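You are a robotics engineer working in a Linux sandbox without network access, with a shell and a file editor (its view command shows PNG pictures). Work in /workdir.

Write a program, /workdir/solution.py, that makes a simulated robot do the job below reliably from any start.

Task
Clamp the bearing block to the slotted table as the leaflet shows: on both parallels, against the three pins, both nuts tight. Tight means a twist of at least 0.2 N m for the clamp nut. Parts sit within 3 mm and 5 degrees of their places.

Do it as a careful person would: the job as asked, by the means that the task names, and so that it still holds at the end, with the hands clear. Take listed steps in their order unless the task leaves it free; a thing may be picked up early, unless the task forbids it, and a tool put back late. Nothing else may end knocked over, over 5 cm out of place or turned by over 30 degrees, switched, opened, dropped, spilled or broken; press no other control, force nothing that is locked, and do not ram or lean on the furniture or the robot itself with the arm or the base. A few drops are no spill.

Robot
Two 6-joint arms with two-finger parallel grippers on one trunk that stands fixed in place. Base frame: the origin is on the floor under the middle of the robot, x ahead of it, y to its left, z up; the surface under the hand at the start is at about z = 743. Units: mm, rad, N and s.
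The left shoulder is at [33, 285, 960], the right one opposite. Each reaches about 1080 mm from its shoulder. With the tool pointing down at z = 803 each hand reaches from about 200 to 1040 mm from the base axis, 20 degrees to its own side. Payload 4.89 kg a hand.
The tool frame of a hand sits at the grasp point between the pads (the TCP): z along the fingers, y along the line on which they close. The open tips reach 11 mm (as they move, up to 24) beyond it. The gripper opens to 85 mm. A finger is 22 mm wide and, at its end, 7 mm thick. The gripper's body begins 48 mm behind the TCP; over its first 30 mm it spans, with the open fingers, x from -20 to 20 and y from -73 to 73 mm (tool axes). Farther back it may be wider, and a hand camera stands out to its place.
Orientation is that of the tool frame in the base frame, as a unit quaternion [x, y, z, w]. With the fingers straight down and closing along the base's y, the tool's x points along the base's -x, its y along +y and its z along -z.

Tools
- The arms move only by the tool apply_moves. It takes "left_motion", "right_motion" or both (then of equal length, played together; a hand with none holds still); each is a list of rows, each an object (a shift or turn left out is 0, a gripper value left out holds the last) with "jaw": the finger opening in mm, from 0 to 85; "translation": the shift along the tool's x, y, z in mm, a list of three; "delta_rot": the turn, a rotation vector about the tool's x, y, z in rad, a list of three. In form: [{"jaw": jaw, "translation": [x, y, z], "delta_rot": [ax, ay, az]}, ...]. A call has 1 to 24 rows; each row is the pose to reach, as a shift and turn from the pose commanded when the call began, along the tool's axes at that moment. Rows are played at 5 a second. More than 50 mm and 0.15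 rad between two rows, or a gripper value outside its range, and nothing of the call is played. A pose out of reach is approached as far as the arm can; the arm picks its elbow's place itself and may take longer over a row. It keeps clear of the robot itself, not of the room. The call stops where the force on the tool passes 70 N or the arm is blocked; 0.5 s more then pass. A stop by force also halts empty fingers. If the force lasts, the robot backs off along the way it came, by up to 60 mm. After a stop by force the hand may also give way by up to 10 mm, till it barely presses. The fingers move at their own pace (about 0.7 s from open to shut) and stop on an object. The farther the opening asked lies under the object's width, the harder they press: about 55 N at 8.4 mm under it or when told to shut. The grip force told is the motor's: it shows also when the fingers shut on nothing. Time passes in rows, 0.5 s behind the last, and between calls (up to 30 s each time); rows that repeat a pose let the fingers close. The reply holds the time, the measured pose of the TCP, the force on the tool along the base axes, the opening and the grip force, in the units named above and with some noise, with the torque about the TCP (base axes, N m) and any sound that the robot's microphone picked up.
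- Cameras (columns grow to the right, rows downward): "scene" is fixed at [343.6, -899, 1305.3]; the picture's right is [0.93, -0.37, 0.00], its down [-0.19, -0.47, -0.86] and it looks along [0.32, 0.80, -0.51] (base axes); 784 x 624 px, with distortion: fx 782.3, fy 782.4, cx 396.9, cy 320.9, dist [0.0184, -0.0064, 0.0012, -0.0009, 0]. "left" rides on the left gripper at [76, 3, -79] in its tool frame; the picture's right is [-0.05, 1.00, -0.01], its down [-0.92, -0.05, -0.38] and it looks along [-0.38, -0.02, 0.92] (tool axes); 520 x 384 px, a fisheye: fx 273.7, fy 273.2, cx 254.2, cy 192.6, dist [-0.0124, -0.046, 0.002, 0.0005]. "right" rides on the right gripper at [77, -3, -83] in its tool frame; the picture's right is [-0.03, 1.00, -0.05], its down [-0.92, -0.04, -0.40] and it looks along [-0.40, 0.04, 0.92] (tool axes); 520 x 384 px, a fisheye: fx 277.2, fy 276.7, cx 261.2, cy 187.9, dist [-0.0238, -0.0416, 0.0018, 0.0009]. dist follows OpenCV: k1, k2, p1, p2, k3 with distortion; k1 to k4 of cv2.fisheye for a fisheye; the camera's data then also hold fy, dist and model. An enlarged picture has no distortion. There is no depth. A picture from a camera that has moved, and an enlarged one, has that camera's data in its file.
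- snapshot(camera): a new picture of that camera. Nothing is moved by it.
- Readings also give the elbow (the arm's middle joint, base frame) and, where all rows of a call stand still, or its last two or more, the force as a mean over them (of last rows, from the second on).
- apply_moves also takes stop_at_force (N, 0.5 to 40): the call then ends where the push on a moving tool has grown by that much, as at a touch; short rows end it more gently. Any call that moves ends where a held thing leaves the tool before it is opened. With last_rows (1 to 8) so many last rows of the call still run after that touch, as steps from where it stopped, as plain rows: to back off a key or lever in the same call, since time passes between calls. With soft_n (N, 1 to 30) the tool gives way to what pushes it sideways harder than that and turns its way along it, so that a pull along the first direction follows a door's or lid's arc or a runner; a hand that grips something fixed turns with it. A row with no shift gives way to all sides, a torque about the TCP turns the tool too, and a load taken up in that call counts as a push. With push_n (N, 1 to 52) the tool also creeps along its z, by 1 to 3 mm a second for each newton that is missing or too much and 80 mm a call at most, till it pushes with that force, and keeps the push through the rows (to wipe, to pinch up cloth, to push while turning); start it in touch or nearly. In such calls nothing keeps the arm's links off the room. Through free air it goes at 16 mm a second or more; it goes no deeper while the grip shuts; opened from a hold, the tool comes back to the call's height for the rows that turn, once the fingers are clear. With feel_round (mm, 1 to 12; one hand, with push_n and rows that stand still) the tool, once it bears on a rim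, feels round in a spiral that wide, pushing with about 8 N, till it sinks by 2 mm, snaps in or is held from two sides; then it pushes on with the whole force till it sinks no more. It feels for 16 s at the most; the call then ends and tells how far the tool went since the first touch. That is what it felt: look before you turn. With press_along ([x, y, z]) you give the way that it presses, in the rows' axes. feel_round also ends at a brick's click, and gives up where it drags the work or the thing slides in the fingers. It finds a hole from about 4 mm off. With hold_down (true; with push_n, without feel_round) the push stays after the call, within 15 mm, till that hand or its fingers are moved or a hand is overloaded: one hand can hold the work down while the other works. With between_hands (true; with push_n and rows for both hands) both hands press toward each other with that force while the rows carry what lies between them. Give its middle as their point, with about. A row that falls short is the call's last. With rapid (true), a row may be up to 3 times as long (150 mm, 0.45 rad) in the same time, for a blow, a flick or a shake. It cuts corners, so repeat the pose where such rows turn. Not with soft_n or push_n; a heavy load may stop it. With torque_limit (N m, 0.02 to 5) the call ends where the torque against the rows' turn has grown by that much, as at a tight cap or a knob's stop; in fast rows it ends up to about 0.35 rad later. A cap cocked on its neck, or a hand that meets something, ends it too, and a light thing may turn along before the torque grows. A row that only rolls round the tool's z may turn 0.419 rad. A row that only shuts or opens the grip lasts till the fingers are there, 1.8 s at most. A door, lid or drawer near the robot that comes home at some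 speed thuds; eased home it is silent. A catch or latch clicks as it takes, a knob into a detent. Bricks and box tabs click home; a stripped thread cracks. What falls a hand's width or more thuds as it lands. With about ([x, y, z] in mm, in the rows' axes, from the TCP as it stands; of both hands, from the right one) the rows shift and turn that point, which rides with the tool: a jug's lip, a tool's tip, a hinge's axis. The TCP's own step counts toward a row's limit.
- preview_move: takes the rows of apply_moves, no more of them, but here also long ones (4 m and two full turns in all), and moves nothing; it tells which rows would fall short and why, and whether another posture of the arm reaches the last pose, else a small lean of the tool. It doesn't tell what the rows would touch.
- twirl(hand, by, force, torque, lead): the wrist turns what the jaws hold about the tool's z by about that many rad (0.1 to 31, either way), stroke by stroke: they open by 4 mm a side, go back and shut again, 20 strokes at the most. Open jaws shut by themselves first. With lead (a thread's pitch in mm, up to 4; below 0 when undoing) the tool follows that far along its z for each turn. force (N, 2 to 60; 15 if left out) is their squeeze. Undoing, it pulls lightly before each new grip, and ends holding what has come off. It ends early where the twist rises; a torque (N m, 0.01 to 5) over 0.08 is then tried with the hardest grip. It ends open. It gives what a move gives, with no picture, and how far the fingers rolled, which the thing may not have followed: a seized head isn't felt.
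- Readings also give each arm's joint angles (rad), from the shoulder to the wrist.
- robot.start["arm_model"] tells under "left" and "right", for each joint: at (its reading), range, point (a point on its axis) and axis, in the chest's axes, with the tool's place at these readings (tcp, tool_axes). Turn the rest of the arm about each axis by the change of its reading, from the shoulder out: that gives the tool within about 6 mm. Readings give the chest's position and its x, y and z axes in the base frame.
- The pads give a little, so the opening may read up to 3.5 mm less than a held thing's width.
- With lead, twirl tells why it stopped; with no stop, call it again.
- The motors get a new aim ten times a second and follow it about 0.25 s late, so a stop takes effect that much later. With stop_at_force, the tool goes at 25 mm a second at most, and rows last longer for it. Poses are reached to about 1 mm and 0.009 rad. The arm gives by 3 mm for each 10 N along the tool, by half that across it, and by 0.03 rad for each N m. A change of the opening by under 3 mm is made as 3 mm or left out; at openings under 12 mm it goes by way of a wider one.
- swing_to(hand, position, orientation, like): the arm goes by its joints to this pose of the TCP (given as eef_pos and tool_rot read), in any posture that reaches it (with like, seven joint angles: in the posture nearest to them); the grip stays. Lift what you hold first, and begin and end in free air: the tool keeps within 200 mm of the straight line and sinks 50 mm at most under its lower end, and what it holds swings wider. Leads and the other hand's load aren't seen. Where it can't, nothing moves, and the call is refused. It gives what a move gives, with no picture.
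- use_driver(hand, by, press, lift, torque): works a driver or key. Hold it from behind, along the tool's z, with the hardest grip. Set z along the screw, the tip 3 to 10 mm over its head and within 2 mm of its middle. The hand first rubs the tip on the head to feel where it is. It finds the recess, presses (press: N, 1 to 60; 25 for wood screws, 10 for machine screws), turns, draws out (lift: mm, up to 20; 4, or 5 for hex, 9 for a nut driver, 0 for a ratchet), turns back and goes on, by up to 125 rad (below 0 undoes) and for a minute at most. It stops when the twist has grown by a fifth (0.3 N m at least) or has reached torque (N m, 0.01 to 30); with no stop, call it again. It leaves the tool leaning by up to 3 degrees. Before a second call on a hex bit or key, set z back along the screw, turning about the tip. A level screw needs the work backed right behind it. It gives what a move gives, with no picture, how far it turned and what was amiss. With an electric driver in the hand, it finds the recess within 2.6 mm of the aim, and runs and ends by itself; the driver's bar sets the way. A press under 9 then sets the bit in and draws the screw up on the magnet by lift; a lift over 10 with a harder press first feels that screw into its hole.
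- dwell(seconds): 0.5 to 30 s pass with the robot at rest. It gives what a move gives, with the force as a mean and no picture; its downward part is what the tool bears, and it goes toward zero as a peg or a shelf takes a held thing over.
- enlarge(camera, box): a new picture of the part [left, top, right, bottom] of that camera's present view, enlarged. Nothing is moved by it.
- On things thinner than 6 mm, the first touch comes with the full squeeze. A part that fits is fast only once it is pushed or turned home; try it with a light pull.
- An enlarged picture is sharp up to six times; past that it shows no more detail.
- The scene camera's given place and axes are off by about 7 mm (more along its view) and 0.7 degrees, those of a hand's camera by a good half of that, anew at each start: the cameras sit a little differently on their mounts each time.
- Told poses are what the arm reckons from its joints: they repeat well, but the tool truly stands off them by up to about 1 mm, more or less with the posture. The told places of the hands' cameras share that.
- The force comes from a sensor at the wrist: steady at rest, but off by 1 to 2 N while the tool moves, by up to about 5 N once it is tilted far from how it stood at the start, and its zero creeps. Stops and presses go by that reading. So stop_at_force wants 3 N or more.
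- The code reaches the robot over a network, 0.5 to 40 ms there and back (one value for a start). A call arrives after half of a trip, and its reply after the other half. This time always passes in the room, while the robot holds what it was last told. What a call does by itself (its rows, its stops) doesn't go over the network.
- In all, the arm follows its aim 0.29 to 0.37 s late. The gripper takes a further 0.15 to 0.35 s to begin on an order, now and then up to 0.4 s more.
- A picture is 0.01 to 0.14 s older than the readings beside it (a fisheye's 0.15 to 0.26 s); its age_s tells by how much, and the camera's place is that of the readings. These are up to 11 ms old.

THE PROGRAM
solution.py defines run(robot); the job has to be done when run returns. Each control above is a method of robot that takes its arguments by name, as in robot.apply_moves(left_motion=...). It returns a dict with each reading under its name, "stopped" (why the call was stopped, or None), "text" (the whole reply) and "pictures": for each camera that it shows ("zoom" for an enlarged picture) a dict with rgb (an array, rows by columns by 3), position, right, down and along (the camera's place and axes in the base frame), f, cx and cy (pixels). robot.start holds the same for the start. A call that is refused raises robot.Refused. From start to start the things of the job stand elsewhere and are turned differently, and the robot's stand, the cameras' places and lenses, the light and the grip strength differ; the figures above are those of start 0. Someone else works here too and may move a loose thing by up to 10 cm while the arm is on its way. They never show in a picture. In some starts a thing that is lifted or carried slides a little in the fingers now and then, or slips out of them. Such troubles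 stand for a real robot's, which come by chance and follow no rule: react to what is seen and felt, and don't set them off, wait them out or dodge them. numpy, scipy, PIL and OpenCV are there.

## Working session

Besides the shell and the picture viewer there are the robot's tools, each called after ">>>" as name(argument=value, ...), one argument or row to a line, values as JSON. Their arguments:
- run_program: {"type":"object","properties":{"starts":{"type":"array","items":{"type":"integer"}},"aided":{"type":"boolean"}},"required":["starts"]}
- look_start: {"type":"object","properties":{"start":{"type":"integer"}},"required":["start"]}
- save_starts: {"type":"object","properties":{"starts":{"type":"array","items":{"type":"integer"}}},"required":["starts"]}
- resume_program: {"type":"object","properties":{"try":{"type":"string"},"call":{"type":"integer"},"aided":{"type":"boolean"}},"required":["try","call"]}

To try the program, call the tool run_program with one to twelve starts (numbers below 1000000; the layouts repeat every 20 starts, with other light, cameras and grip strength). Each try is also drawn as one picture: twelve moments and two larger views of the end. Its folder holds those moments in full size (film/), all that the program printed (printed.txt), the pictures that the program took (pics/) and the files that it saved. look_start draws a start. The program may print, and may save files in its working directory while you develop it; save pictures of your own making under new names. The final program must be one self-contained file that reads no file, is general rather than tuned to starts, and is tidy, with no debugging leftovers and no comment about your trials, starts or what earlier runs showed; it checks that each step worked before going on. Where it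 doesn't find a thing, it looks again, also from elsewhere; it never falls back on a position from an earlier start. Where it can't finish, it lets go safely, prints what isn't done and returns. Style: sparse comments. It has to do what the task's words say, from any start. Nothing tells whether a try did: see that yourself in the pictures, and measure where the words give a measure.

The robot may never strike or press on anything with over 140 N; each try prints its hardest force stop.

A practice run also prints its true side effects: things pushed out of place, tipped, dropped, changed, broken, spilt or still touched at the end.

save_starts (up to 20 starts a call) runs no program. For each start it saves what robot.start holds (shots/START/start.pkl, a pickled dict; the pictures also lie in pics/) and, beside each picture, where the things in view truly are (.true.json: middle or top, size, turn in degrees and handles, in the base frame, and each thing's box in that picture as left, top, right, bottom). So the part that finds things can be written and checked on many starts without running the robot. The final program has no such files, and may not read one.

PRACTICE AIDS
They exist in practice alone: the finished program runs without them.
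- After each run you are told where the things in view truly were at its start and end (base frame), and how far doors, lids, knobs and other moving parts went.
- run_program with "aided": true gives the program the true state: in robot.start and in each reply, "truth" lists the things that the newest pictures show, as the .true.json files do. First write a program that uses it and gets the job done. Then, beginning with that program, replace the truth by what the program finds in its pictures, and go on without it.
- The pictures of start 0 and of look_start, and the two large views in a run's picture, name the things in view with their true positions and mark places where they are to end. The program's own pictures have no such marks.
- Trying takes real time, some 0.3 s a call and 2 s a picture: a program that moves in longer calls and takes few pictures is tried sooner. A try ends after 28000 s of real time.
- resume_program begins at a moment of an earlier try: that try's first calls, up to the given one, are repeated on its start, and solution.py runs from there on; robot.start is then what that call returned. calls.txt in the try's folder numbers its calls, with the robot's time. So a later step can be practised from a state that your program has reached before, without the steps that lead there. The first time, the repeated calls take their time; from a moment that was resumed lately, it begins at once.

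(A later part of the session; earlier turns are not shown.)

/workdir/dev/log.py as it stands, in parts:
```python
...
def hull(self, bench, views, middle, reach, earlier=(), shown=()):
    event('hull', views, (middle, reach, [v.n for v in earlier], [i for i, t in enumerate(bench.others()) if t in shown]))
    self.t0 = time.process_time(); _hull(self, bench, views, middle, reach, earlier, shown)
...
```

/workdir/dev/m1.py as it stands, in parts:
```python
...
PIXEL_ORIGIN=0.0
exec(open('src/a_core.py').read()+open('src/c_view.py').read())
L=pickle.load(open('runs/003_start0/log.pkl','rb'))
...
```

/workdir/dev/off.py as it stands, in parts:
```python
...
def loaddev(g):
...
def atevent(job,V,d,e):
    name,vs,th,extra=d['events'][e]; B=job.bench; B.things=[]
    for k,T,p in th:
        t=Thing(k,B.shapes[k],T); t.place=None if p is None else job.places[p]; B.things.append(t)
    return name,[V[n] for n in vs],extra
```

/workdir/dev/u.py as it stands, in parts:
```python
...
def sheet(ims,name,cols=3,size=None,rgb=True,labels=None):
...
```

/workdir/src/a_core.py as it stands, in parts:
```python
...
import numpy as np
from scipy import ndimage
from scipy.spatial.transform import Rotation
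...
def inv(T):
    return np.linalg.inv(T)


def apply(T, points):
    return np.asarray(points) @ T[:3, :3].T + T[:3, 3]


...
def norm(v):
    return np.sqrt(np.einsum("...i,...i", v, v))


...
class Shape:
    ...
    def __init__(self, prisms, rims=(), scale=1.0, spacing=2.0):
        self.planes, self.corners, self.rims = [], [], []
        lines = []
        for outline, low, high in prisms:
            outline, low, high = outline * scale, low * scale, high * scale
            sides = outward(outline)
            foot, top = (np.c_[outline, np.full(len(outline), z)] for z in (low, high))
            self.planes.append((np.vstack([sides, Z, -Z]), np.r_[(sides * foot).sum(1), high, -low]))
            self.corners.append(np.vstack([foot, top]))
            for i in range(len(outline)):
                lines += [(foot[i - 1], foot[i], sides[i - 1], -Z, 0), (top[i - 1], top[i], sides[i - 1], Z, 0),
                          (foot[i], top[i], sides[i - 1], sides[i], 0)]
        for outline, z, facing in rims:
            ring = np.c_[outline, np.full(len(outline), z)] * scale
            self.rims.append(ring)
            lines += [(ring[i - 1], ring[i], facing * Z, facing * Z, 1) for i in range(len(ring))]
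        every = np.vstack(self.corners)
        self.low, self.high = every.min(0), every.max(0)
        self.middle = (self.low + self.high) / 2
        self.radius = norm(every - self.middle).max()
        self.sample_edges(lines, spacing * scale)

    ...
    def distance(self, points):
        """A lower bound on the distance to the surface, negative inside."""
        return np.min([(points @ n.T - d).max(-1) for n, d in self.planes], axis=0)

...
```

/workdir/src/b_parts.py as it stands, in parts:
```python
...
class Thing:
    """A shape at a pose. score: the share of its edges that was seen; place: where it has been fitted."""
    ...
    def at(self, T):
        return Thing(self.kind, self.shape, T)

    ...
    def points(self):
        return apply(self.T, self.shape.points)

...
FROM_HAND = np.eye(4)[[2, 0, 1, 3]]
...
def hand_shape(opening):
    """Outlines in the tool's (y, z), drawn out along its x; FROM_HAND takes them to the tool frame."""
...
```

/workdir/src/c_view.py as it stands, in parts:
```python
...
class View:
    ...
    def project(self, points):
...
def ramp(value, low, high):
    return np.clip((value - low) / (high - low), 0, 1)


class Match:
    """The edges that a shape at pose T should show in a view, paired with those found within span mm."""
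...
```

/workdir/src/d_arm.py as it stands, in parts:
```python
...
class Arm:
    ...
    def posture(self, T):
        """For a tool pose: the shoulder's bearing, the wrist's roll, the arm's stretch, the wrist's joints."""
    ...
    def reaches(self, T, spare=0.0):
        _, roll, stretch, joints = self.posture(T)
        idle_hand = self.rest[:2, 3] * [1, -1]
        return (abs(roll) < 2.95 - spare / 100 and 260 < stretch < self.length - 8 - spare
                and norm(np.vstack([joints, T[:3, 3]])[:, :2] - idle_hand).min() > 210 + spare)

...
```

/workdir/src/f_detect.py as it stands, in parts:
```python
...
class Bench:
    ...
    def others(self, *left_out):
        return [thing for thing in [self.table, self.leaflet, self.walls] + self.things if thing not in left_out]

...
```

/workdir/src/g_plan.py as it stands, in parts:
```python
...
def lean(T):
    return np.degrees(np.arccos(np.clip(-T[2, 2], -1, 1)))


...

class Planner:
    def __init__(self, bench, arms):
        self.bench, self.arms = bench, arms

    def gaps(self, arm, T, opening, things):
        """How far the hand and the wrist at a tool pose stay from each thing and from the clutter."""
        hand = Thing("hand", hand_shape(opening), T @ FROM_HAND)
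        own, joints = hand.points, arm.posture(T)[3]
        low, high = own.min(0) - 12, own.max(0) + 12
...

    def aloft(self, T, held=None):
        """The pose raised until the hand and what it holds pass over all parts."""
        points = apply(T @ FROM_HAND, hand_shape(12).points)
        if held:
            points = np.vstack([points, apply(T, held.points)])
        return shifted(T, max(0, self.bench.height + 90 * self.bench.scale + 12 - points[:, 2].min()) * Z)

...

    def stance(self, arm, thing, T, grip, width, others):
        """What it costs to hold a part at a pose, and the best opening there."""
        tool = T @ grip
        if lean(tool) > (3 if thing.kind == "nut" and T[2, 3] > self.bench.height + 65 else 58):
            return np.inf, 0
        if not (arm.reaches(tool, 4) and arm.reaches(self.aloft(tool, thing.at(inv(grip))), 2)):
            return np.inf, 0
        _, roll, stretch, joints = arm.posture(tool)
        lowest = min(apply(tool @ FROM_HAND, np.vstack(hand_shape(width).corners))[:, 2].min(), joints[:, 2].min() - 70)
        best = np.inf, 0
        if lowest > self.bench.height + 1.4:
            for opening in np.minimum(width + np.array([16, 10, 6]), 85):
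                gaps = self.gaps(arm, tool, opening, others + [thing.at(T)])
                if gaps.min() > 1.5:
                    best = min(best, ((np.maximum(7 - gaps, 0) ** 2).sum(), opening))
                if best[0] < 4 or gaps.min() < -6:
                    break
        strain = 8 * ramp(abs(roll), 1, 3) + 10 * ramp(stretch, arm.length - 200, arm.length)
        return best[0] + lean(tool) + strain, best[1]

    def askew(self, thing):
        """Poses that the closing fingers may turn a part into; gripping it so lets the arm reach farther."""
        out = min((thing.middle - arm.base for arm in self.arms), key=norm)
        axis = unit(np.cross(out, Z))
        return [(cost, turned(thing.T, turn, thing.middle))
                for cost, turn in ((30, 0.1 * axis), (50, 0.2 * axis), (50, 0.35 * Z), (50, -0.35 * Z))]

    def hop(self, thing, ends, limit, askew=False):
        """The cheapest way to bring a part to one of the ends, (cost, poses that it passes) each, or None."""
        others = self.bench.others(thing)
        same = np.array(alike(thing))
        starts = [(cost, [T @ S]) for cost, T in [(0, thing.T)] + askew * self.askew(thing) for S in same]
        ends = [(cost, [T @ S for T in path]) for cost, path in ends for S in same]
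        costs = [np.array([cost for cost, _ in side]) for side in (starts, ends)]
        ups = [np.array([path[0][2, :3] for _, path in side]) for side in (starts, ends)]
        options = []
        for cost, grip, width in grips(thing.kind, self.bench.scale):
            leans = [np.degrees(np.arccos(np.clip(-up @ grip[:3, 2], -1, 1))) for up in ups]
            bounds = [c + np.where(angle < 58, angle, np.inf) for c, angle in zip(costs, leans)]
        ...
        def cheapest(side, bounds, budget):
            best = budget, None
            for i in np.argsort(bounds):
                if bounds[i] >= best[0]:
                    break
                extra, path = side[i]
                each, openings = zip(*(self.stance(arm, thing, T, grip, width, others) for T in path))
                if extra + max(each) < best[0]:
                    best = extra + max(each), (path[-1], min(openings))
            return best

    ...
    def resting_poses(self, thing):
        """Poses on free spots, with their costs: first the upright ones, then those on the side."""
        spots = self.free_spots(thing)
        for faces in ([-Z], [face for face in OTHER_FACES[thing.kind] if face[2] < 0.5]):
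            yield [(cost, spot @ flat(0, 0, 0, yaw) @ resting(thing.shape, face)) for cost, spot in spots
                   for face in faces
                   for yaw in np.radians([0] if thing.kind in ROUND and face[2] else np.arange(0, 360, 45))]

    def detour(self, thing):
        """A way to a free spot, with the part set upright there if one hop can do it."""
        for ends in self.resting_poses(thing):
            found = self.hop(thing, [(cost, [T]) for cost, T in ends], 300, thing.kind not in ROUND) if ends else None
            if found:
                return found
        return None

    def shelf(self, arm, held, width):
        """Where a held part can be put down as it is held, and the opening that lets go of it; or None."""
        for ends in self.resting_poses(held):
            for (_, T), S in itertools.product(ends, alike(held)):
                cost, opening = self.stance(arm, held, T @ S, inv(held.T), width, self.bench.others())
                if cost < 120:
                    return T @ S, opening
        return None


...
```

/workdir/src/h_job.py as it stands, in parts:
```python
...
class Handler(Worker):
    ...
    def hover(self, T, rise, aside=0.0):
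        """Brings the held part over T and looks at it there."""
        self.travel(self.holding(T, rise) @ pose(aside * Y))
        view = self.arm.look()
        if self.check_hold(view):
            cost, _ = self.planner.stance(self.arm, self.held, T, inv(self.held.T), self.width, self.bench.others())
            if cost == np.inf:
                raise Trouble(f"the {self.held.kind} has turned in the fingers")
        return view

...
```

>>> run_program(
  starts=[25,26,30,33,35,36],
)

```text
start 25: the program ran to its end; ended at 930 s after 490 calls; force stops 0; side effects: none; picture: runs/012_start25/film.png
truly, at the start (base frame, mm): bearing block middle [815.0, -241.0, 751.0], turned 93.0 degrees; stop pin middle [909.0, 339.0, 762.0], turned 137.0 degrees; stop pin middle [918.0, 179.0, 762.0], turned 8.0 degrees; stop pin middle [763.0, 220.0, 762.0], turned -103.0 degrees; tee bolt middle [744.0, 270.0, 775.0], turned -56.0 degrees; ground parallel middle [627.0, 22.0, 748.0], turned 100.0 degrees; stepped packer middle [672.0, 277.0, 763.0], turned -59.0 degrees; slotted strap middle [730.0, 471.0, 747.0], turned 169.0 degrees; tee bolt middle [699.0, -216.0, 775.0], turned -49.0 degrees; ground parallel middle [582.0, -93.0, 748.0], turned -18.0 degrees; stepped packer middle [546.0, -182.0, 763.0], turned -160.0 degrees; slotted strap middle [563.0, 42.0, 747.0], turned -71.0 degrees; clamp nut middle [710.0, 379.0, 748.0], turned 170.0 degrees; clamp nut middle [681.0, -269.0, 748.0], turned -175.0 degrees
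truly, at the end (base frame, mm): bearing block middle [751.0, 25.0, 792.0], turned 89.0 degrees; stop pin middle [781.0, -3.0, 775.0], turned 135.0 degrees; stop pin middle [781.0, 52.0, 775.0], turned -1.0 degrees; stop pin middle [769.0, 75.0, 775.0], turned -104.0 degrees; tee bolt middle [751.0, 87.0, 788.0], turned -92.0 degrees; ground parallel middle [735.0, 25.0, 776.0], turned 89.0 degrees; stepped packer middle [672.0, 277.0, 763.0], turned -59.0 degrees; slotted strap middle [730.0, 471.0, 747.0], turned 169.0 degrees; tee bolt middle [749.0, -38.0, 788.0], turned 92.0 degrees; ground parallel middle [766.0, 25.0, 776.0], turned -91.0 degrees; stepped packer middle [546.0, -182.0, 763.0], turned -160.0 degrees; slotted strap middle [563.0, 42.0, 747.0], turned -71.0 degrees; clamp nut middle [710.0, 379.0, 748.0], turned 170.0 degrees; clamp nut middle [681.0, -269.0, 748.0], turned -175.0 degrees
Not finished: the parts do not stay in their places. Not in place: bolt, bolt, parallel, packer, packer, strap, strap, nut, nut.
calls 490 pics 190 real 817

start 26: the program ran to its end; ended at 1040 s after 551 calls; force stops 0; side effects: none; picture: runs/012_start26/film.png
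truly, at the start (base frame, mm): bearing block middle [615.0, -306.0, 751.0], turned -25.0 degrees; stop pin middle [812.0, 226.0, 762.0], turned 109.0 degrees; stop pin middle [743.0, 160.0, 762.0], turned -14.0 degrees; stop pin middle [808.0, 109.0, 762.0], turned -143.0 degrees; tee bolt middle [634.0, 255.0, 776.0], turned -116.0 degrees; ground parallel middle [423.0, 110.0, 748.0], turned -111.0 degrees; stepped packer middle [500.0, 146.0, 763.0], turned -122.0 degrees; slotted strap middle [452.0, 420.0, 747.0], turned -97.0 degrees; tee bolt middle [491.0, -237.0, 776.0], turned -104.0 degrees; ground parallel middle [392.0, 9.0, 748.0], turned 54.0 degrees; stepped packer middle [730.0, -151.0, 763.0], turned 93.0 degrees; slotted strap middle [461.0, -23.0, 747.0], turned 83.0 degrees; clamp nut middle [562.0, 290.0, 748.0], turned -129.0 degrees; clamp nut middle [376.0, -353.0, 748.0], turned 24.0 degrees; dowel block middle [709.0, 292.0, 752.0], turned -109.0 degrees; die spring middle [489.0, -460.0, 765.0], turned -66.0 degrees
truly, at the end (base frame, mm): bearing block middle [560.0, -224.0, 751.0], turned 36.0 degrees; stop pin middle [627.0, -8.0, 776.0], turned 104.0 degrees; stop pin middle [626.0, 72.0, 775.0], turned -9.0 degrees; stop pin middle [635.0, 48.0, 776.0], turned -166.0 degrees; tee bolt middle [609.0, 89.0, 789.0], turned -100.0 degrees; ground parallel middle [616.0, 22.0, 776.0], turned -99.0 degrees; stepped packer middle [500.0, 146.0, 763.0], turned -122.0 degrees; slotted strap middle [452.0, 420.0, 747.0], turned -97.0 degrees; tee bolt middle [590.0, -36.0, 789.0], turned -96.0 degrees; ground parallel middle [582.0, 28.0, 776.0], turned 80.0 degrees; stepped packer middle [730.0, -151.0, 763.0], turned 93.0 degrees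; slotted strap middle [461.0, -23.0, 747.0], turned 83.0 degrees; clamp nut middle [562.0, 290.0, 748.0], turned -129.0 degrees; clamp nut middle [376.0, -353.0, 748.0], turned 24.0 degrees; die spring middle [489.0, -460.0, 765.0], turned -66.0 degrees; stripper nut middle [396.0, -511.0, 748.0], turned 22.0 degrees
Not finished: the parts do not stay in their places. Not in place: block, packer, packer, strap, strap, nut, nut.
calls 551 pics 199 real 990

start 30: the program ran to its end; ended at 1114 s after 540 calls; force stops 0; side effects: none; picture: runs/012_start30/film.png
truly, at the start (base frame, mm): bearing block middle [987.0, -334.0, 754.0], turned -144.0 degrees; stop pin middle [824.0, 379.0, 765.0], turned 159.0 degrees; stop pin middle [898.0, 232.0, 765.0], turned 163.0 degrees; stop pin middle [807.0, 177.0, 773.0], turned -76.0 degrees; tee bolt middle [671.0, 203.0, 779.0], turned -88.0 degrees; ground parallel middle [837.0, 363.0, 751.0], turned -165.0 degrees; stepped packer middle [570.0, 307.0, 766.0], turned 116.0 degrees; slotted strap middle [592.0, 135.0, 750.0], turned 33.0 degrees; tee bolt middle [746.0, -228.0, 779.0], turned -93.0 degrees; ground parallel middle [578.0, -3.0, 751.0], turned -116.0 degrees; stepped packer middle [748.0, -480.0, 766.0], turned -145.0 degrees; slotted strap middle [818.0, -283.0, 750.0], turned 80.0 degrees; clamp nut middle [724.0, 358.0, 751.0], turned -97.0 degrees; clamp nut middle [584.0, -335.0, 751.0], turned -143.0 degrees; dowel block middle [802.0, 223.0, 755.0], turned -85.0 degrees
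truly, at the end (base frame, mm): bearing block middle [674.0, -25.0, 782.0], turned -79.0 degrees; stop pin middle [772.0, -3.0, 778.0], turned 138.0 degrees; stop pin middle [776.0, -60.0, 778.0], turned -154.0 degrees; stop pin middle [758.0, 20.0, 778.0], turned -81.0 degrees; tee bolt middle [738.0, 31.0, 792.0], turned -84.0 degrees; ground parallel middle [757.0, -32.0, 779.0], turned -87.0 degrees; stepped packer middle [570.0, 307.0, 766.0], turned 116.0 degrees; slotted strap middle [592.0, 135.0, 750.0], turned 33.0 degrees; tee bolt middle [745.0, -99.0, 792.0], turned 93.0 degrees; ground parallel middle [734.0, -34.0, 779.0], turned -91.0 degrees; stepped packer middle [748.0, -480.0, 766.0], turned -145.0 degrees; slotted strap middle [818.0, -283.0, 750.0], turned 80.0 degrees; clamp nut middle [724.0, 358.0, 751.0], turned -97.0 degrees; clamp nut middle [584.0, -335.0, 751.0], turned -143.0 degrees
solution.py:1299: RuntimeWarning: invalid value encountered in arccos
  turns = [np.arccos(min((thing.T @ S)[2, 2], 1)) for S in flips(thing)]
Not finished: the parts do not stay in their places. Not in place: parallel, parallel, block, packer, packer, strap, strap, nut, nut.
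calls 540 pics 200 real 1241

start 33: the program ran to its end; ended at 1149 s after 537 calls; force stops 0; side effects: none; picture: runs/012_start33/film.png
truly, at the start (base frame, mm): bearing block middle [726.0, -320.0, 749.0], turned -40.0 degrees; stop pin middle [926.0, 51.0, 760.0], turned -76.0 degrees; stop pin middle [829.0, 148.0, 760.0], turned 33.0 degrees; stop pin middle [685.0, 58.0, 760.0], turned 117.0 degrees; tee bolt middle [507.0, 38.0, 773.0], turned -144.0 degrees; ground parallel middle [683.0, -379.0, 746.0], turned -55.0 degrees; stepped packer middle [734.0, -69.0, 761.0], turned -16.0 degrees; slotted strap middle [555.0, 236.0, 745.0], turned -6.0 degrees; tee bolt middle [530.0, -285.0, 773.0], turned -123.0 degrees; ground parallel middle [417.0, -116.0, 746.0], turned -83.0 degrees; stepped packer middle [482.0, -211.0, 761.0], turned 146.0 degrees; slotted strap middle [477.0, 153.0, 745.0], turned 148.0 degrees; clamp nut middle [656.0, 276.0, 746.0], turned 82.0 degrees; clamp nut middle [474.0, -409.0, 746.0], turned 64.0 degrees; dowel block middle [708.0, 159.0, 750.0], turned -133.0 degrees; leaflet middle [933.0, -213.0, 872.0], turned -96.0 degrees
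truly, at the end (base frame, mm): bearing block middle [581.0, 118.0, 749.0], turned 128.0 degrees; stop pin middle [655.0, -148.0, 772.0], turned -53.0 degrees; stop pin middle [662.0, -93.0, 773.0], turned 38.0 degrees; stop pin middle [653.0, -69.0, 772.0], turned 119.0 degrees; tee bolt middle [636.0, -55.0, 785.0], turned -94.0 degrees; ground parallel middle [644.0, -119.0, 773.0], turned -97.0 degrees; stepped packer middle [500.0, 55.0, 761.0], turned 128.0 degrees; slotted strap middle [555.0, 236.0, 745.0], turned -6.0 degrees; tee bolt middle [620.0, -179.0, 785.0], turned -100.0 degrees; ground parallel middle [613.0, -114.0, 773.0], turned -97.0 degrees; stepped packer middle [482.0, -58.0, 761.0], turned 173.0 degrees; slotted strap middle [477.0, 153.0, 745.0], turned 148.0 degrees; clamp nut middle [656.0, 276.0, 746.0], turned 82.0 degrees; clamp nut middle [474.0, -409.0, 746.0], turned 64.0 degrees; die spring middle [542.0, -587.0, 763.0], turned -40.0 degrees
Not finished: the parts do not stay in their places. Not in place: parallel, block, packer, packer, strap, strap, nut, nut.
calls 537 pics 195 real 3966

start 35: the program ran to its end; ended at 854 s after 478 calls; force stops 0; side effects: none; picture: runs/012_start35/film.png
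truly, at the start (base frame, mm): bearing block middle [865.0, -173.0, 757.0], turned -89.0 degrees; stop pin middle [746.0, 284.0, 767.0], turned -155.0 degrees; stop pin middle [810.0, 313.0, 767.0], turned 138.0 degrees; stop pin middle [904.0, 152.0, 767.0], turned -180.0 degrees; tee bolt middle [886.0, 197.0, 780.0], turned -84.0 degrees; ground parallel middle [697.0, 272.0, 754.0], turned 59.0 degrees; stepped packer middle [587.0, 318.0, 768.0], turned -158.0 degrees; slotted strap middle [568.0, 111.0, 753.0], turned 110.0 degrees; tee bolt middle [620.0, -208.0, 780.0], turned -111.0 degrees; ground parallel middle [568.0, -113.0, 754.0], turned -152.0 degrees; stepped packer middle [708.0, -437.0, 768.0], turned -12.0 degrees; slotted strap middle [642.0, -93.0, 753.0], turned 104.0 degrees; clamp nut middle [704.0, 335.0, 754.0], turned -46.0 degrees; clamp nut middle [719.0, -243.0, 754.0], turned 0.0 degrees; dowel block middle [842.0, 256.0, 758.0], turned -130.0 degrees
truly, at the end (base frame, mm): bearing block middle [766.0, 28.0, 797.0], turned -90.0 degrees; stop pin middle [783.0, 77.0, 780.0], turned -158.0 degrees; stop pin middle [795.0, 54.0, 780.0], turned 137.0 degrees; stop pin middle [795.0, 1.0, 780.0], turned 180.0 degrees; tee bolt middle [765.0, 89.0, 793.0], turned -87.0 degrees; ground parallel middle [750.0, 27.0, 781.0], turned -90.0 degrees; stepped packer middle [587.0, 318.0, 768.0], turned -158.0 degrees; slotted strap middle [568.0, 111.0, 753.0], turned 110.0 degrees; tee bolt middle [764.0, -34.0, 793.0], turned -90.0 degrees; ground parallel middle [781.0, 28.0, 781.0], turned 89.0 degrees; stepped packer middle [708.0, -437.0, 768.0], turned -12.0 degrees; slotted strap middle [642.0, -93.0, 753.0], turned 104.0 degrees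; clamp nut middle [704.0, 335.0, 754.0], turned -46.0 degrees; clamp nut middle [719.0, -243.0, 754.0], turned 0.0 degrees
Not finished: the bolt is no longer where it was. Not in place: bolt, parallel, packer, packer, strap, strap, nut, nut.
calls 478 pics 187 real 638

start 36: the program ran to its end; ended at 1046 s after 536 calls; force stops 0; side effects: none; picture: runs/012_start36/film.png
truly, at the start (base frame, mm): bearing block middle [740.0, -285.0, 743.0], turned -100.0 degrees; stop pin middle [653.0, 328.0, 754.0], turned -126.0 degrees; stop pin middle [661.0, 370.0, 754.0], turned 85.0 degrees; stop pin middle [651.0, 247.0, 754.0], turned 117.0 degrees; tee bolt middle [556.0, 233.0, 767.0], turned -78.0 degrees; ground parallel middle [539.0, -204.0, 741.0], turned -105.0 degrees; stepped packer middle [615.0, 386.0, 755.0], turned -11.0 degrees; slotted strap middle [818.0, 196.0, 740.0], turned 0.0 degrees; tee bolt middle [829.0, -164.0, 767.0], turned -52.0 degrees; ground parallel middle [500.0, 121.0, 741.0], turned 94.0 degrees; stepped packer middle [525.0, -61.0, 755.0], turned -71.0 degrees; slotted strap middle [457.0, 230.0, 740.0], turned 81.0 degrees; clamp nut middle [634.0, 460.0, 741.0], turned 51.0 degrees; clamp nut middle [657.0, -245.0, 741.0], turned -162.0 degrees; dowel block middle [792.0, 324.0, 744.0], turned -61.0 degrees
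truly, at the end (base frame, mm): bearing block middle [594.0, -147.0, 743.0], turned -82.0 degrees; stop pin middle [709.0, 118.0, 767.0], turned -127.0 degrees; stop pin middle [716.0, 65.0, 767.0], turned 75.0 degrees; stop pin middle [694.0, 139.0, 767.0], turned 120.0 degrees; tee bolt middle [674.0, 149.0, 779.0], turned -79.0 degrees; ground parallel middle [697.0, 91.0, 767.0], turned -83.0 degrees; stepped packer middle [615.0, 386.0, 755.0], turned -11.0 degrees; slotted strap middle [818.0, 196.0, 740.0], turned 0.0 degrees; tee bolt middle [690.0, 29.0, 779.0], turned 101.0 degrees; ground parallel middle [667.0, 86.0, 767.0], turned 98.0 degrees; stepped packer middle [525.0, -61.0, 755.0], turned -71.0 degrees; slotted strap middle [457.0, 230.0, 740.0], turned 81.0 degrees; clamp nut middle [634.0, 460.0, 741.0], turned 51.0 degrees; clamp nut middle [657.0, -245.0, 741.0], turned -162.0 degrees
Not finished: the parallel is no longer where it was. Not in place: parallel, block, packer, packer, strap, strap, nut, nut.
calls 536 pics 198 real 1076
```

```bash
cd /workdir && python3 dev/rep.py 012 14
```

```text
012_start25 seen 8 max bol62.4/1.2° bol0.1/-5.4° par5.8/-32.6° low  twist
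   247:VERIFY bolt [1.0 -0.2] -4.3 s0.60 OFF
   250:VERIFY parallel [4.8 -1.6] -9.3 s0.88 OFF
   285:aside block left cost 24 [0.0 0.7 50.7] -> [-144.0 -164.0 0.0] lean 0/0
   302:SLOWHOP parallel 1 36s True
   307:the parallel is no longer where it was
   DETECT e7 0s missing []
   329:SLOWHOP parallel 1 40s True
   395:VERIFY bolt [0.5 0.2] -6.1 s0.56 OFF
   397:VERIFY parallel [8.1 -4.8] -17.0 s0.64 OFF
   424:VERIFY bolt [-0.1 0.2] -4.9 s0.59 OFF
   438:the bolt is no longer where it was
   DETECT e12 0s missing []
   468:the bolt is no longer where it was
   DETECT e14 0s missing []
012_start26 seen 7 max bol2.2/-1.4° par2.0/-0.9° pin1.3/0.0° low  twist
   157:VERIFY bolt [1.3 -0.3] 4.8 s0.57 OFF
   274:VERIFY bolt [-0.6 0.3] -5.0 s0.60 OFF
   276:VERIFY parallel [1.8 -8.2] -20.7 s0.94 OFF
   310:aside block right cost 18 [-0.6 1.1 51.9] -> [252.0 -2.0 0.0] lean 0/0
   327:SLOWHOP parallel 1 53s False
   329:SLOWHOP parallel 32 56s True
   330:aside parallel left cost 97 [7.0 9.1 34.9] -> [2.0 154.0 0.0] lean 0/0
   335:the parallel is no longer where it was
   DETECT e9 0s missing []
   357:SLOWHOP parallel 1 13s True
   431:VERIFY parallel [6.3 3.6] -2.8 s0.74 OFF
   436:aside block right cost 18 [-1.0 1.3 51.9] -> [252.0 -2.0 0.0] lean 0/0
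   453:SLOWHOP parallel 1 7s True
   472:the parallel sits off its place
012_start30 seen 7 max par7.4/-4.3° par15.8/0.1° pin1.6/0.0° low bol0.48 bol0.53 twist
   90:HOLD pin [-0.0 0.0 0.9] [-0.0 -0.0 0.0] s0.81
   SLIP bolt #135 [149.7 0.1 140.2]
   119:bolt heard: thud
   DETECT e2 1s strap [254 62 6] up1.00 0.86; bolt [275 -45 9] up-0.15 0.75 missing []
   151:HOLD bolt [0.0 0.2 11.9] [0.0 -0.0 -0.0] s0.65
   162:aside bolt right cost 132 [275.2 -44.9 9.0] -> [72.0 -170.0 0.0] lean 53/45
   175:HOLD bolt [-0.9 0.0 -0.9] [-0.0 0.0 -0.0] s0.87
   260:VERIFY bolt [0.7 -0.4] -4.4 s0.53 OFF
   331:VERIFY parallel [-7.5 10.0] 2.9 s0.89 OFF
   332:VERIFY parallel [-7.6 -8.5] -1.9 s1.00 OFF
   337:aside block left cost 21 [-0.4 1.1 52.8] -> [30.0 -164.0 0.0] lean 0/0
   354:SLOWHOP parallel 1 52s False
   355:SLOWHOP parallel 1 47s False
   357:SLOWHOP parallel 32 154s True
012_start33 seen 8 max bol0.8/2.4° bol1.4/-1.2° par6.6/-2.8° low bol0.50 bol0.52 twist
   #111 seat<set_pin l {'push_n': 10, 'feel_round': 4} [22.9 21.9 62.4] F [0.0 0.0 0.5] M-0.05 o 11.5 stopped in row 2 (left hand): it sank and bears again, or is held from 
   94:pin the left tool went since the first touch: [-1.7, 0.2, -0.4]
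   250:VERIFY bolt [0.4 -1.2] -5.1 s0.48 OFF
   252:VERIFY parallel [-6.0 0.2] 9.0 s0.85 OFF
   286:aside block left cost 27 [-0.2 0.7 50.7] -> [-226.0 -76.0 0.0] lean 0/0
   303:SLOWHOP parallel 1 23s True
   334:VERIFY parallel [5.7 -0.3] -0.2 s0.86 OFF
   338:SLOWHOP parallel 1 39s True
   408:VERIFY bolt [0.6 -0.8] 4.6 s0.53 OFF
   410:VERIFY parallel [1.0 -9.2] -2.9 s0.70 OFF
   438:VERIFY bolt [0.6 -0.5] 4.9 s0.54 OFF
   466:VERIFY bolt [0.8 -0.3] -7.4 s0.51 OFF
   503:aside block left cost 27 [0.2 1.1 50.7] -> [-226.0 -76.0 0.0] lean 0/0
   520:SLOWHOP parallel 1 52s False
012_start35 seen 8 max bol61.2/-6.1° par6.6/-18.4° low bol0.51 bol0.54 twist
   157:VERIFY bolt [0.3 0.6] -5.3 s0.52 OFF
   205:SLOWHOP parallel 1 6s True
   231:VERIFY bolt [0.3 0.7] -4.4 s0.53 OFF
   301:VERIFY bolt [0.1 0.5] -4.6 s0.53 OFF
   302:VERIFY bolt [0.2 0.3] -6.0 s0.56 OFF
   304:VERIFY parallel [7.7 -7.9] -19.9 s0.71 OFF
   329:the bolt is no longer where it was
   DETECT e7 0s missing []
   359:the bolt is no longer where it was
   DETECT e9 0s missing []
   376:VERIFY bolt [0.6 0.2] -7.6 s0.53 OFF
   419:VERIFY bolt [0.0 0.8] -6.8 s0.53 OFF
   432:the bolt is no longer where it was
   DETECT e12 0s missing []
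012_start36 seen 8 max bol0.5/-3.3° bol2.1/-0.1° par8.3/-11.6° pin1.6/0.0° low  twist
   158:VERIFY bolt [-0.2 -0.9] -5.1 s0.55 OFF
   276:VERIFY bolt [0.0 0.5] -5.1 s0.58 OFF
   278:VERIFY parallel [2.3 1.8] 1.2 s0.70 OFF
   304:VERIFY bolt [0.0 0.1] 7.5 s0.58 OFF
   341:aside block left cost 11 [-0.6 0.4 49.7] -> [222.0 -118.0 0.0] lean 0/0
   358:SLOWHOP parallel 1 25s True
   396:the block is no longer where it was
   DETECT e10 3s block [221 -47 10] up1.00 0.86; packer [127 -175 21] up1.00 0.81; nut [327 -68 7] up1.00 0.72 missing []
   440:VERIFY parallel [-5.0 2.4] 0.2 s0.63 OFF
   445:aside block left cost 11 [-0.9 0.9 49.7] -> [222.0 -118.0 0.0] lean 0/0
   462:SLOWHOP parallel 1 20s True
   528:VERIFY bolt [-0.4 0.0] -6.1 s0.54 OFF
   530:VERIFY parallel [-0.9 1.3] 4.6 s0.57 OFF
   564:aside block left cost 11 [-0.9 0.9 49.7] -> [222.0 -118.0 0.0] lean 0/0
```

```bash
cd /workdir && cat > dev/ev.py <<'EOF'
from dev.off import *
def crops(views,things,c,r,n=250,dots=True,others=()):
    ims=[]
    for v in views:
        p=v.project(c[None])[0]; rr=r*v.focal[0]/norm(c-v.eye); k=n/2/rr; M=np.array([[k,0,n/2-k*p[0]],[0,k,n/2-k*p[1]]])
        im=cv2.warpAffine((255*(v.rgb/255.)**.65).astype(np.uint8),M,(n,n),flags=cv2.INTER_CUBIC)
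        for t in things if dots else []:
            m=Match(v,t.shape,t.T,1,[o for o in others if o is not t])
            for q,g in zip(v.project(apply(t.T,m.points)),m.strength*(abs(m.offsets)<1.2)): cv2.circle(im,tuple((16*(M@[*q,1])).astype(int)),12,(0,255,255) if g>.5 else (255,0,0),-1,cv2.LINE_AA,4)
        ims.append(im)
    return ims
if __name__=='__main__':
    job,V,B,d=loaddev(sys.argv[1]); name,views,extra=atevent(job,V,d,int(sys.argv[2])); ims=[]
    for a in sys.argv[3:]:
        k,i=a.split(':'); t=[t for t in B.things if t.kind==k][int(i)]
        for dots in (False,True): ims+=crops(views,[t],t.middle,t.shape.radius*1.15,dots=dots,others=B.others())
    sheet(ims,'a',len(views))
EOF
grep -n INSPECT runs/012_start35/log.txt | head -7 | tr '\n' ' '; timeout 100 python3 -m dev.ev 012_start35 6 bolt:0 parallel:0
```

```text
104:INSPECT e1 156:INSPECT e2 181:INSPECT e3 231:INSPECT e4 260:INSPECT e5 300:INSPECT e6 344:INSPECT e8 
```

View /workdir/v/a.png

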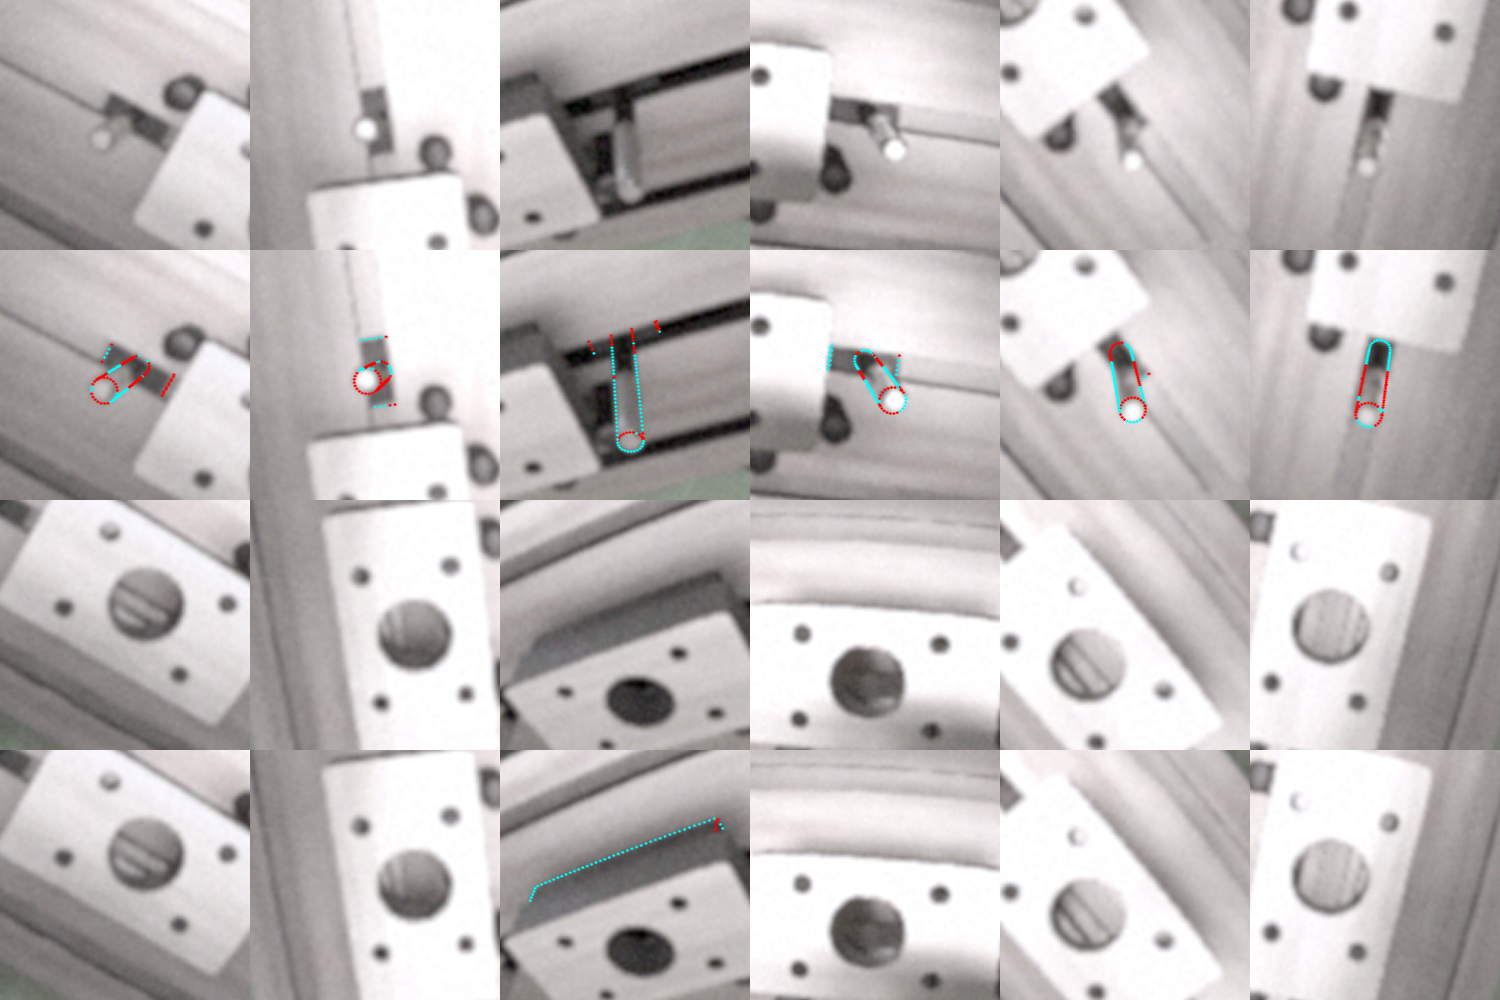

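```bash
cd /workdir && sed -n '140,160p' runs/012_start30/log.txt | sed 's/  */ /g; s/\[ /[/g' | cut -c1-150; echo; sed -n '79,99p' runs/012_start33/log.txt | sed 's/  */ /g; s/\[ /[/g' | cut -c1-170; grep -h "PLACED" runs/012*/log.txt | grep -v pin | sed 's/  */ /g; s/\[ /[/g; s/PLACED //' | sort | tr '\n' ';'
```

```text
TAKE bolt left cost 13 [-240.0 -56.3 34.6] -> [-64.9 -0.0 13.2] lean 0/0 open 24/24 t=229
#160 use<take r [243.7 -405.9 305.9] F [0.6 -0.1 0.6] M-0.01 o 85.1 
#161 take<take l [-239.0 -56.4 128.0] F [-0.1 2.0 -0.3] M0.02 o 23.9 
#162 take<take l 7 [-239.7 -56.4 107.0] F [-0.2 0.7 -0.4] M0.03 o 23.9 
 fit22 locate bolt d [-0.0 0.0 0.0] r [0.0 0.0 0.8] score 0.84 at [-240.0 -56.3 34.6]
#164 take<take l 7 [-239.6 -56.3 70.3] F [0.3 1.0 0.4] M0.02 o 23.9 
 fit23 locate bolt d [-0.1 -0.0 0.0] r [0.0 0.0 0.7] score 0.91 at [-240.1 -56.3 34.6]
#166 set_jaw<take l [-239.6 -56.3 70.3] F [0.5 1.0 0.1] M0.02 o 7.6 
 fit24 in_hand bolt d [0.0 -0.3 0.0] r [0.0 -0.0 -0.0] score 0.96 at 
#168 lift<mount l 30 [-239.6 -56.5 94.7] F [0.8 0.8 -1.0] M-0.01 o 7.6 
#169 hover<sight l [-149.9 0.5 108.3] F [0.3 1.2 -0.5] M0.03 o 7.6 
 fit25 in_hand bolt d [0.0 0.1 0.0] r [0.0 -0.0 -0.0] score 0.28 at 
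 HOLD bolt [0.0 0.2 11.9] [0.0 -0.0 -0.0] s0.65
 fit26 sight table d [-0.2 -0.2 0.0] r [0.0 0.0 -0.0] score 0.82 at 
 fit27 set_bolt bolt d [0.4 -0.1 0.0] r [0.0 -0.0 -1.7] score 0.75 at 
#171 lower<set_bolt l 5 [-149.5 -0.1 100.1] F [0.5 1.4 -1.0] M0.03 o 7.6 
#172 lower<set_bolt l 5 [-149.1 1.0 94.8] F [-0.2 1.2 -0.6] M0.03 o 7.6 TOUCH
#173 set_bolt<mount l 16 [-64.8 0.7 94.7] F [0.2 1.2 -0.6] M0.03 o 7.6 
#174 set_jaw<let_go l [-64.8 0.7 94.7] F [0.1 1.3 -0.4] M0.02 o 24.5 
#175 let_go<mount l [-64.7 0.5 131.4] F [0.3 1.2 -0.9] M0.00 o 24.8 
 fit28 locate bolt d [0.4 -0.8 0.0] r [0.0 0.0 -2.6] score 0.68 at [-65.0 -0.7 47.8]

PLACED pin [0.0 0.0] s0.88
TAKE pin left cost 59 [-203.0 275.0 20.1] -> [27.3 30.2 12.7] lean 15/15 open 28/28 t=152
#99 take<take l [-210.7 268.6 126.1] F [-0.5 0.0 0.3] M-0.04 o 28.5 
#100 take<take l 7 [-210.7 268.4 76.8] F [-0.3 0.3 0.8] M-0.03 o 28.5 
 fit13 locate pin d [0.7 0.5 0.0] r [0.0 0.0 0.0] score 0.95 at [-202.3 275.5 20.1]
#102 take<take l 7 [-210.5 269.4 50.2] F [-0.4 0.4 0.6] M-0.03 o 28.5 
 fit14 locate pin d [0.3 0.3 0.0] r [0.0 0.0 0.0] score 0.93 at [-202.0 275.8 20.1]
#104 set_jaw<take l [-210.5 269.4 50.2] F [-0.2 0.3 0.7] M-0.04 o 11.5 
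 fit15 in_hand pin d [0.3 -0.3 0.0] r [0.0 -0.0 0.0] score 0.98 at 
#106 lift<mount l 30 [-210.1 269.2 73.8] F [-0.8 -0.1 -0.5] M-0.04 o 11.5 
#107 hover<sight l [21.9 20.9 107.6] F [-0.4 0.4 0.1] M-0.05 o 11.5 
 fit16 in_hand pin d [0.0 -0.0 0.0] r [-0.0 -0.0 -0.0] score 0.73 at 
 fit17 sight table d [-0.5 0.2 0.0] r [0.0 0.0 -0.1] score 0.82 at 
#109 lower<seat l 6 [21.8 21.4 82.5] F [-0.3 0.2 0.1] M-0.02 o 11.5 
#110 lower<seat l 6 [22.2 21.7 76.0] F [-0.6 -0.2 -0.6] M-0.04 o 11.5 TOUCH
#111 seat<set_pin l {'push_n': 10, 'feel_round': 4} [22.9 21.9 62.4] F [0.0 0.0 0.5] M-0.05 o 11.5 stopped in row 2 (left hand): it sank and bears again, or is held from 
 TEXT the left tool went since the first touch: [-1.7, 0.2, -0.4]
#112 set_jaw<let_go l [22.8 21.9 62.4] F [0.0 -0.1 0.1] M-0.05 o 27.2 
#113 let_go<mount l [23.1 21.9 101.9] F [-0.3 -0.1 -0.3] M-0.05 o 27.2 
 fit18 locate pin d [-1.0 -0.7 0.0] r [0.0 0.0 0.0] score 0.74 at [27.4 31.0 33.2]
PLACED pin [0.0 0.0] s0.74
block [-0.1 0.2] -0.6 s0.91;block [-0.2 0.2] 0.1 s0.86;block [-0.2 0.5] -0.0 s0.94;block [-0.4 0.9] -0.0 s0.95;block [-0.4 1.0] -0.3 s0.95;block [-0.5 0.9] -0.1 s0.90;block [-0.6 0.5] 0.2 s0.93;block [-0.6 1.3] 0.3 s0.95;block [-0.8 1.2] 0.1 s0.89;block [-1.2 1.2] -0.1 s0.88;block [-1.6 1.1] -0.2 s0.88;block [-1.7 0.6] -0.2 s0.89;block [0.5 1.1] -0.3 s0.93;bolt [-0.0 -0.7] -2.6 s0.68;bolt [-0.1 0.2] 0.4 s0.51;bolt [-0.2 -0.3] -0.4 s0.56;bolt [-0.3 -0.8] -2.3 s0.71;bolt [-0.4 -0.6] -2.1 s0.49;bolt [-0.4 -0.8] 0.8 s0.63;bolt [-0.4 0.1] 0.1 s0.63;bolt [-0.4 0.4] -0.8 s0.69;bolt [-0.6 -0.3] -1.2 s0.70;bolt [-0.6 -1.0] -1.8 s0.63;bolt [-0.6 0.5] 0.0 s0.66;bolt [-0.8 -0.4] -3.4 s0.62;bolt [-0.9 -0.3] -0.6 s0.56;bolt [0.0 -0.7] -0.1 s0.49;bolt [0.1 0.4] 0.9 s0.58;bolt [0.1 0.5] 0.2 s0.64;bolt [0.1 1.0] -0.8 s0.64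;bolt [0.2 0.4] -0.8 s0.63;bolt [0.3 0.8] 1.2 s0.67;bolt [0.4 -0.4] 2.5 s0.60;bolt [0.4 -0.8] 0.4 s0.65;bolt [0.4 -1.4] 0.6 s0.59;bolt [0.5 -0.3] -0.6 s0.64;bolt [0.6 -0.4] 1.4 s0.67;bolt [0.7 -0.2] 0.1 s0.63;bolt [0.8 -0.2] 0.1 s0.65;bolt [0.9 -0.2] 0.3 s0.65;bolt [0.9 -0.5] 0.8 s0.65;bolt [0.9 1.6] 0.4 s0.66;bolt [1.1 0.5] -0.5 s0.57;bolt [1.5 -0.2] -1.1 s0.69;parallel [-0.1 -0.4] 0.2 s0.96;parallel [-0.1 0.5] 0.0 s0.84;parallel [-0.3 0.1] 0.2 s0.90;parallel [-0.3 0.2] -0.1 s0.96;parallel [-0.4 0.4] 0.1 s0.95;parallel [-0.4 0.5] -0.3 s0.86;parallel [-0.5 -0.5] 0.4 s0.88;parallel [-0.5 0.3] 0.3 s0.89;parallel [-0.5 0.4] 0.2 s0.88;parallel [-0.6 0.7] 0.3 s0.84;parallel [-0.7 0.3] 0.5 s0.90;parallel [-0.9 -0.3] -0.0 s0.88;parallel [-0.9 1.0] 0.1 s0.86;parallel [-1.0 -0.0] 0.2 s0.93;parallel [-1.2 0.1] -0.5 s0.92;parallel [0.0 -0.3] 0.4 s0.92;parallel [0.1 -0.2] 0.0 s0.91;parallel [0.1 0.5] 0.1 s0.87;parallel [0.2 -0.1] 0.0 s0.94;parallel [0.8 0.1] 0.3 s0.90;parallel [0.9 0.2] 0.1 s0.86;parallel [1.4 -0.3] -0.1 s0.82;
```

```bash
cd /workdir && grep -h -B3 "no longer where" runs/012*/log.txt | grep -E "fit|TROUBLE" | sed 's/  */ /g; s/\[ /[/g; s/TROUBLE.*/--/; s/ d .*score//; s/ at .*//' | tr '\n' ' '; echo; grep -h -A1 "take<take . 7" runs/01[12]*/log.txt | grep locate | sed 's/.*locate \([a-z]*\).*score \([0-9.]*\).*/\1 \2/' | sort -k2 -n | head -40 | tr '\n' ';'
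python3 - <<'EOF'
from dev.ed import *
cut('g_plan.py','class Planner:','    def aloft(','''class Obstacles:
    """Things to keep the hand and the wrist off, and loose points of what is not known."""

    def __init__(self, things, clutter=np.zeros((0, 3))):
        clouds = [thing.points for thing in things] + [clutter]
        self.points = np.vstack(clouds)
        self.owners = np.repeat(np.arange(len(clouds)), [len(cloud) for cloud in clouds])
        self.large = [(i, thing, clouds[i][:, 2].max()) for i, thing in enumerate(things) if thing.shape.radius > 60]
        self.margins = np.array([6 * (thing.kind in ("leaflet", "walls")) for thing in things] + [0])
        self.tree = spatial.cKDTree(self.points)

    def gaps(self, T, opening, joints):
        """How far the hand at a tool pose and the wrist's joints stay from each thing."""
        hand = Thing("hand", hand_shape(opening), T @ FROM_HAND)
        gaps, own = np.full(len(self.margins), 99.0), hand.points
        near = np.array(self.tree.query_ball_point(hand.middle, hand.shape.radius + 8), int)
        local = apply(inv(hand.T), self.points[near])
        boxed = ((local > hand.shape.low - 8) & (local < hand.shape.high + 8)).all(1)
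        np.minimum.at(gaps, self.owners[near[boxed]], hand.shape.distance(local[boxed]))
        away, nearest = self.tree.query(joints)
        np.minimum.at(gaps, self.owners[nearest], away - 62)
        for i, thing, top in self.large:
            away = thing.distance(np.vstack([joints, own[own[:, 2] < top + 25]]))
            gaps[i] = min(gaps[i], away[:3].min() - 62, away[3:].min(initial=99))
        return gaps - self.margins


class Planner:
    def __init__(self, bench, arms):
        self.bench, self.arms = bench, arms
        self.tall = Obstacles([bench.leaflet, bench.walls])

    def headroom(self, arm, T, held=None):
        """How far a travelling hand stays from all that is tall; below zero if out of reach."""
        room = self.tall.gaps(T, 85, arm.posture(T)[3]).min()
        if held:
            room = min(room, self.bench.leaflet.distance(apply(T, held.points)).min())
        return room if arm.reaches(T) else -99

''')
cut('g_plan.py','    def stance(','    def askew(','''    def stance(self, arm, thing, T, grip, width, obstacles):
        """What it costs to hold a part at a pose, and the best opening there."""
        tool, floor, best = T @ grip, self.bench.height, (np.inf, 0)
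        if lean(tool) > (3 if thing.kind == "nut" and T[2, 3] > floor + 65 and T[2, 2] > 0.999 else 58):
            return best
        if apply(tool @ FROM_HAND, hand_shape(width).hull)[:, 2].min() < floor + 1.4 or not arm.reaches(tool, 4):
            return best
        _, roll, stretch, joints = arm.posture(tool)
        for opening in np.minimum(width + np.array([16, 10, 6]), 85):
            gaps = obstacles.gaps(tool, opening, joints)
            if gaps.min() > 1.5:
                gaps = np.r_[gaps, Thing("hand", hand_shape(opening), grip @ FROM_HAND).distance(thing.shape.points).min()]
            if gaps.min() > 1.5:
                best = min(best, ((np.maximum(7 - gaps, 0) ** 2).sum(), opening))
            if best[0] < 4 or gaps.min() < -4:
                break
        if best[0] == np.inf or joints[:, 2].min() < floor + 72 or not arm.reaches(self.aloft(tool, thing.at(inv(grip))), 2):
            return np.inf, 0
        strain = 8 * ramp(abs(roll), 1, 3) + 10 * ramp(stretch, arm.length - 200, arm.length)
        return best[0] + lean(tool) + strain, best[1]

    def obstacles(self, *left_out):
        return Obstacles(self.bench.others(*left_out), self.bench.clutter)

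''')
sub('g_plan.py','others = self.bench.others(thing)\n','obstacles = self.obstacles(thing)\n','width, others) for T in path','width, obstacles) for T in path',
'''        for ends in self.resting_poses(held):
''','''        obstacles = self.obstacles()
        for ends in self.resting_poses(held):
''','width, self.bench.others())','width, obstacles)','hand_shape(12).points','hand_shape(12).hull','apply(T, held.points)])','apply(T @ held.T, held.shape.hull)])',
'np.arccos(min((thing.T @ S)[2, 2], 1))','np.arccos(np.clip((thing.T @ S)[2, 2], -1, 1))')
sub('h_job.py','self.width, self.bench.others())','self.width, self.planner.obstacles())')
sub('a_core.py','from scipy import ndimage','from scipy import ndimage, spatial','''        every = np.vstack(self.corners)
        self.low, self.high = every.min(0), every.max(0)
''','''        self.hull = np.vstack(self.corners)
        self.low, self.high = self.hull.min(0), self.hull.max(0)
''','norm(every - self.middle)','norm(self.hull - self.middle)',
'''        return np.min([(points @ n.T - d).max(-1) for n, d in self.planes], axis=0)''',
'''        columns = np.reshape(points, (-1, 3)).T
        away = np.min([(n @ columns - d[:, None]).max(0) for n, d in self.planes], axis=0)
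        return away.reshape(np.shape(points)[:-1])''')
EOF
cat > dev/t9.py <<'EOF'
from dev.off import *
import cProfile,pstats
job,V,B,d=loaddev('012_start30')
e=[i for i,x in enumerate(d['events']) if x[0]=='way'][2]
atevent(job,V,d,e); print([(t.kind,bool(t.place)) for t in B.things if t.kind=='parallel'])
t=[t for t in B.things if t.kind=='parallel' and not t.place][0]; p=[p for p in job.places if p.kind=='parallel'][0]
pr=cProfile.Profile(); t0=time.time(); h=pr.runcall(job.planner.hop,t,[(0,p.path)],100); print(time.time()-t0,h and h.cost)
pstats.Stats(pr).sort_stats('tottime').print_stats(9)
t0=time.time(); h=job.planner.detour(t); print(time.time()-t0,h and h.cost)
EOF
timeout 500 python3 -m dev.t9 | grep -v '^$' | cut -c1-140
```

```text
 fit60 locate parallel 0.40 --  fit77 locate bolt 0.59  fit78 locate bolt 0.43 --  fit79 locate bolt 0.63  fit80 locate bolt 0.44 --  fit81 locate bolt 0.59  fit82 locate bolt 0.44 --  fit64 locate parallel 0.28 --  fit68 locate parallel 0.34 --  fit63 locate bolt 0.49  fit64 locate bolt 0.42 --  fit65 locate bolt 0.53  fit66 locate bolt 0.42 --  fit75 locate bolt 0.45  fit76 locate bolt 0.44 --  fit81 locate bolt 0.58  fit82 locate bolt 0.44 --  fit74 locate block 0.00 -- 
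[('parallel', False), ('parallel', False)]
6.292698860168457 None
         4304355 function calls in 6.291 seconds
   Ordered by: internal time
   List reduced from 151 to 9 due to restriction <9>
   ncalls  tottime  percall  cumtime  percall filename:lineno(function)
    32848    1.558    0.000    2.345    0.000 <string>:130(distance)
     6566    1.528    0.000    5.534    0.001 <string>:1120(gaps)
   395605    0.864    0.000    0.864    0.000 {method 'reduce' of 'numpy.ufunc' objects}
    59773    0.411    0.000    0.411    0.000 {built-in method numpy.array}
    49257    0.298    0.000    0.302    0.000 <string>:30(apply)
     6372    0.083    0.000    0.409    0.000 <string>:582(posture)
    13132    0.077    0.000    0.077    0.000 {method 'at' of 'numpy.ufunc' objects}
0.015009641647338867 None
```

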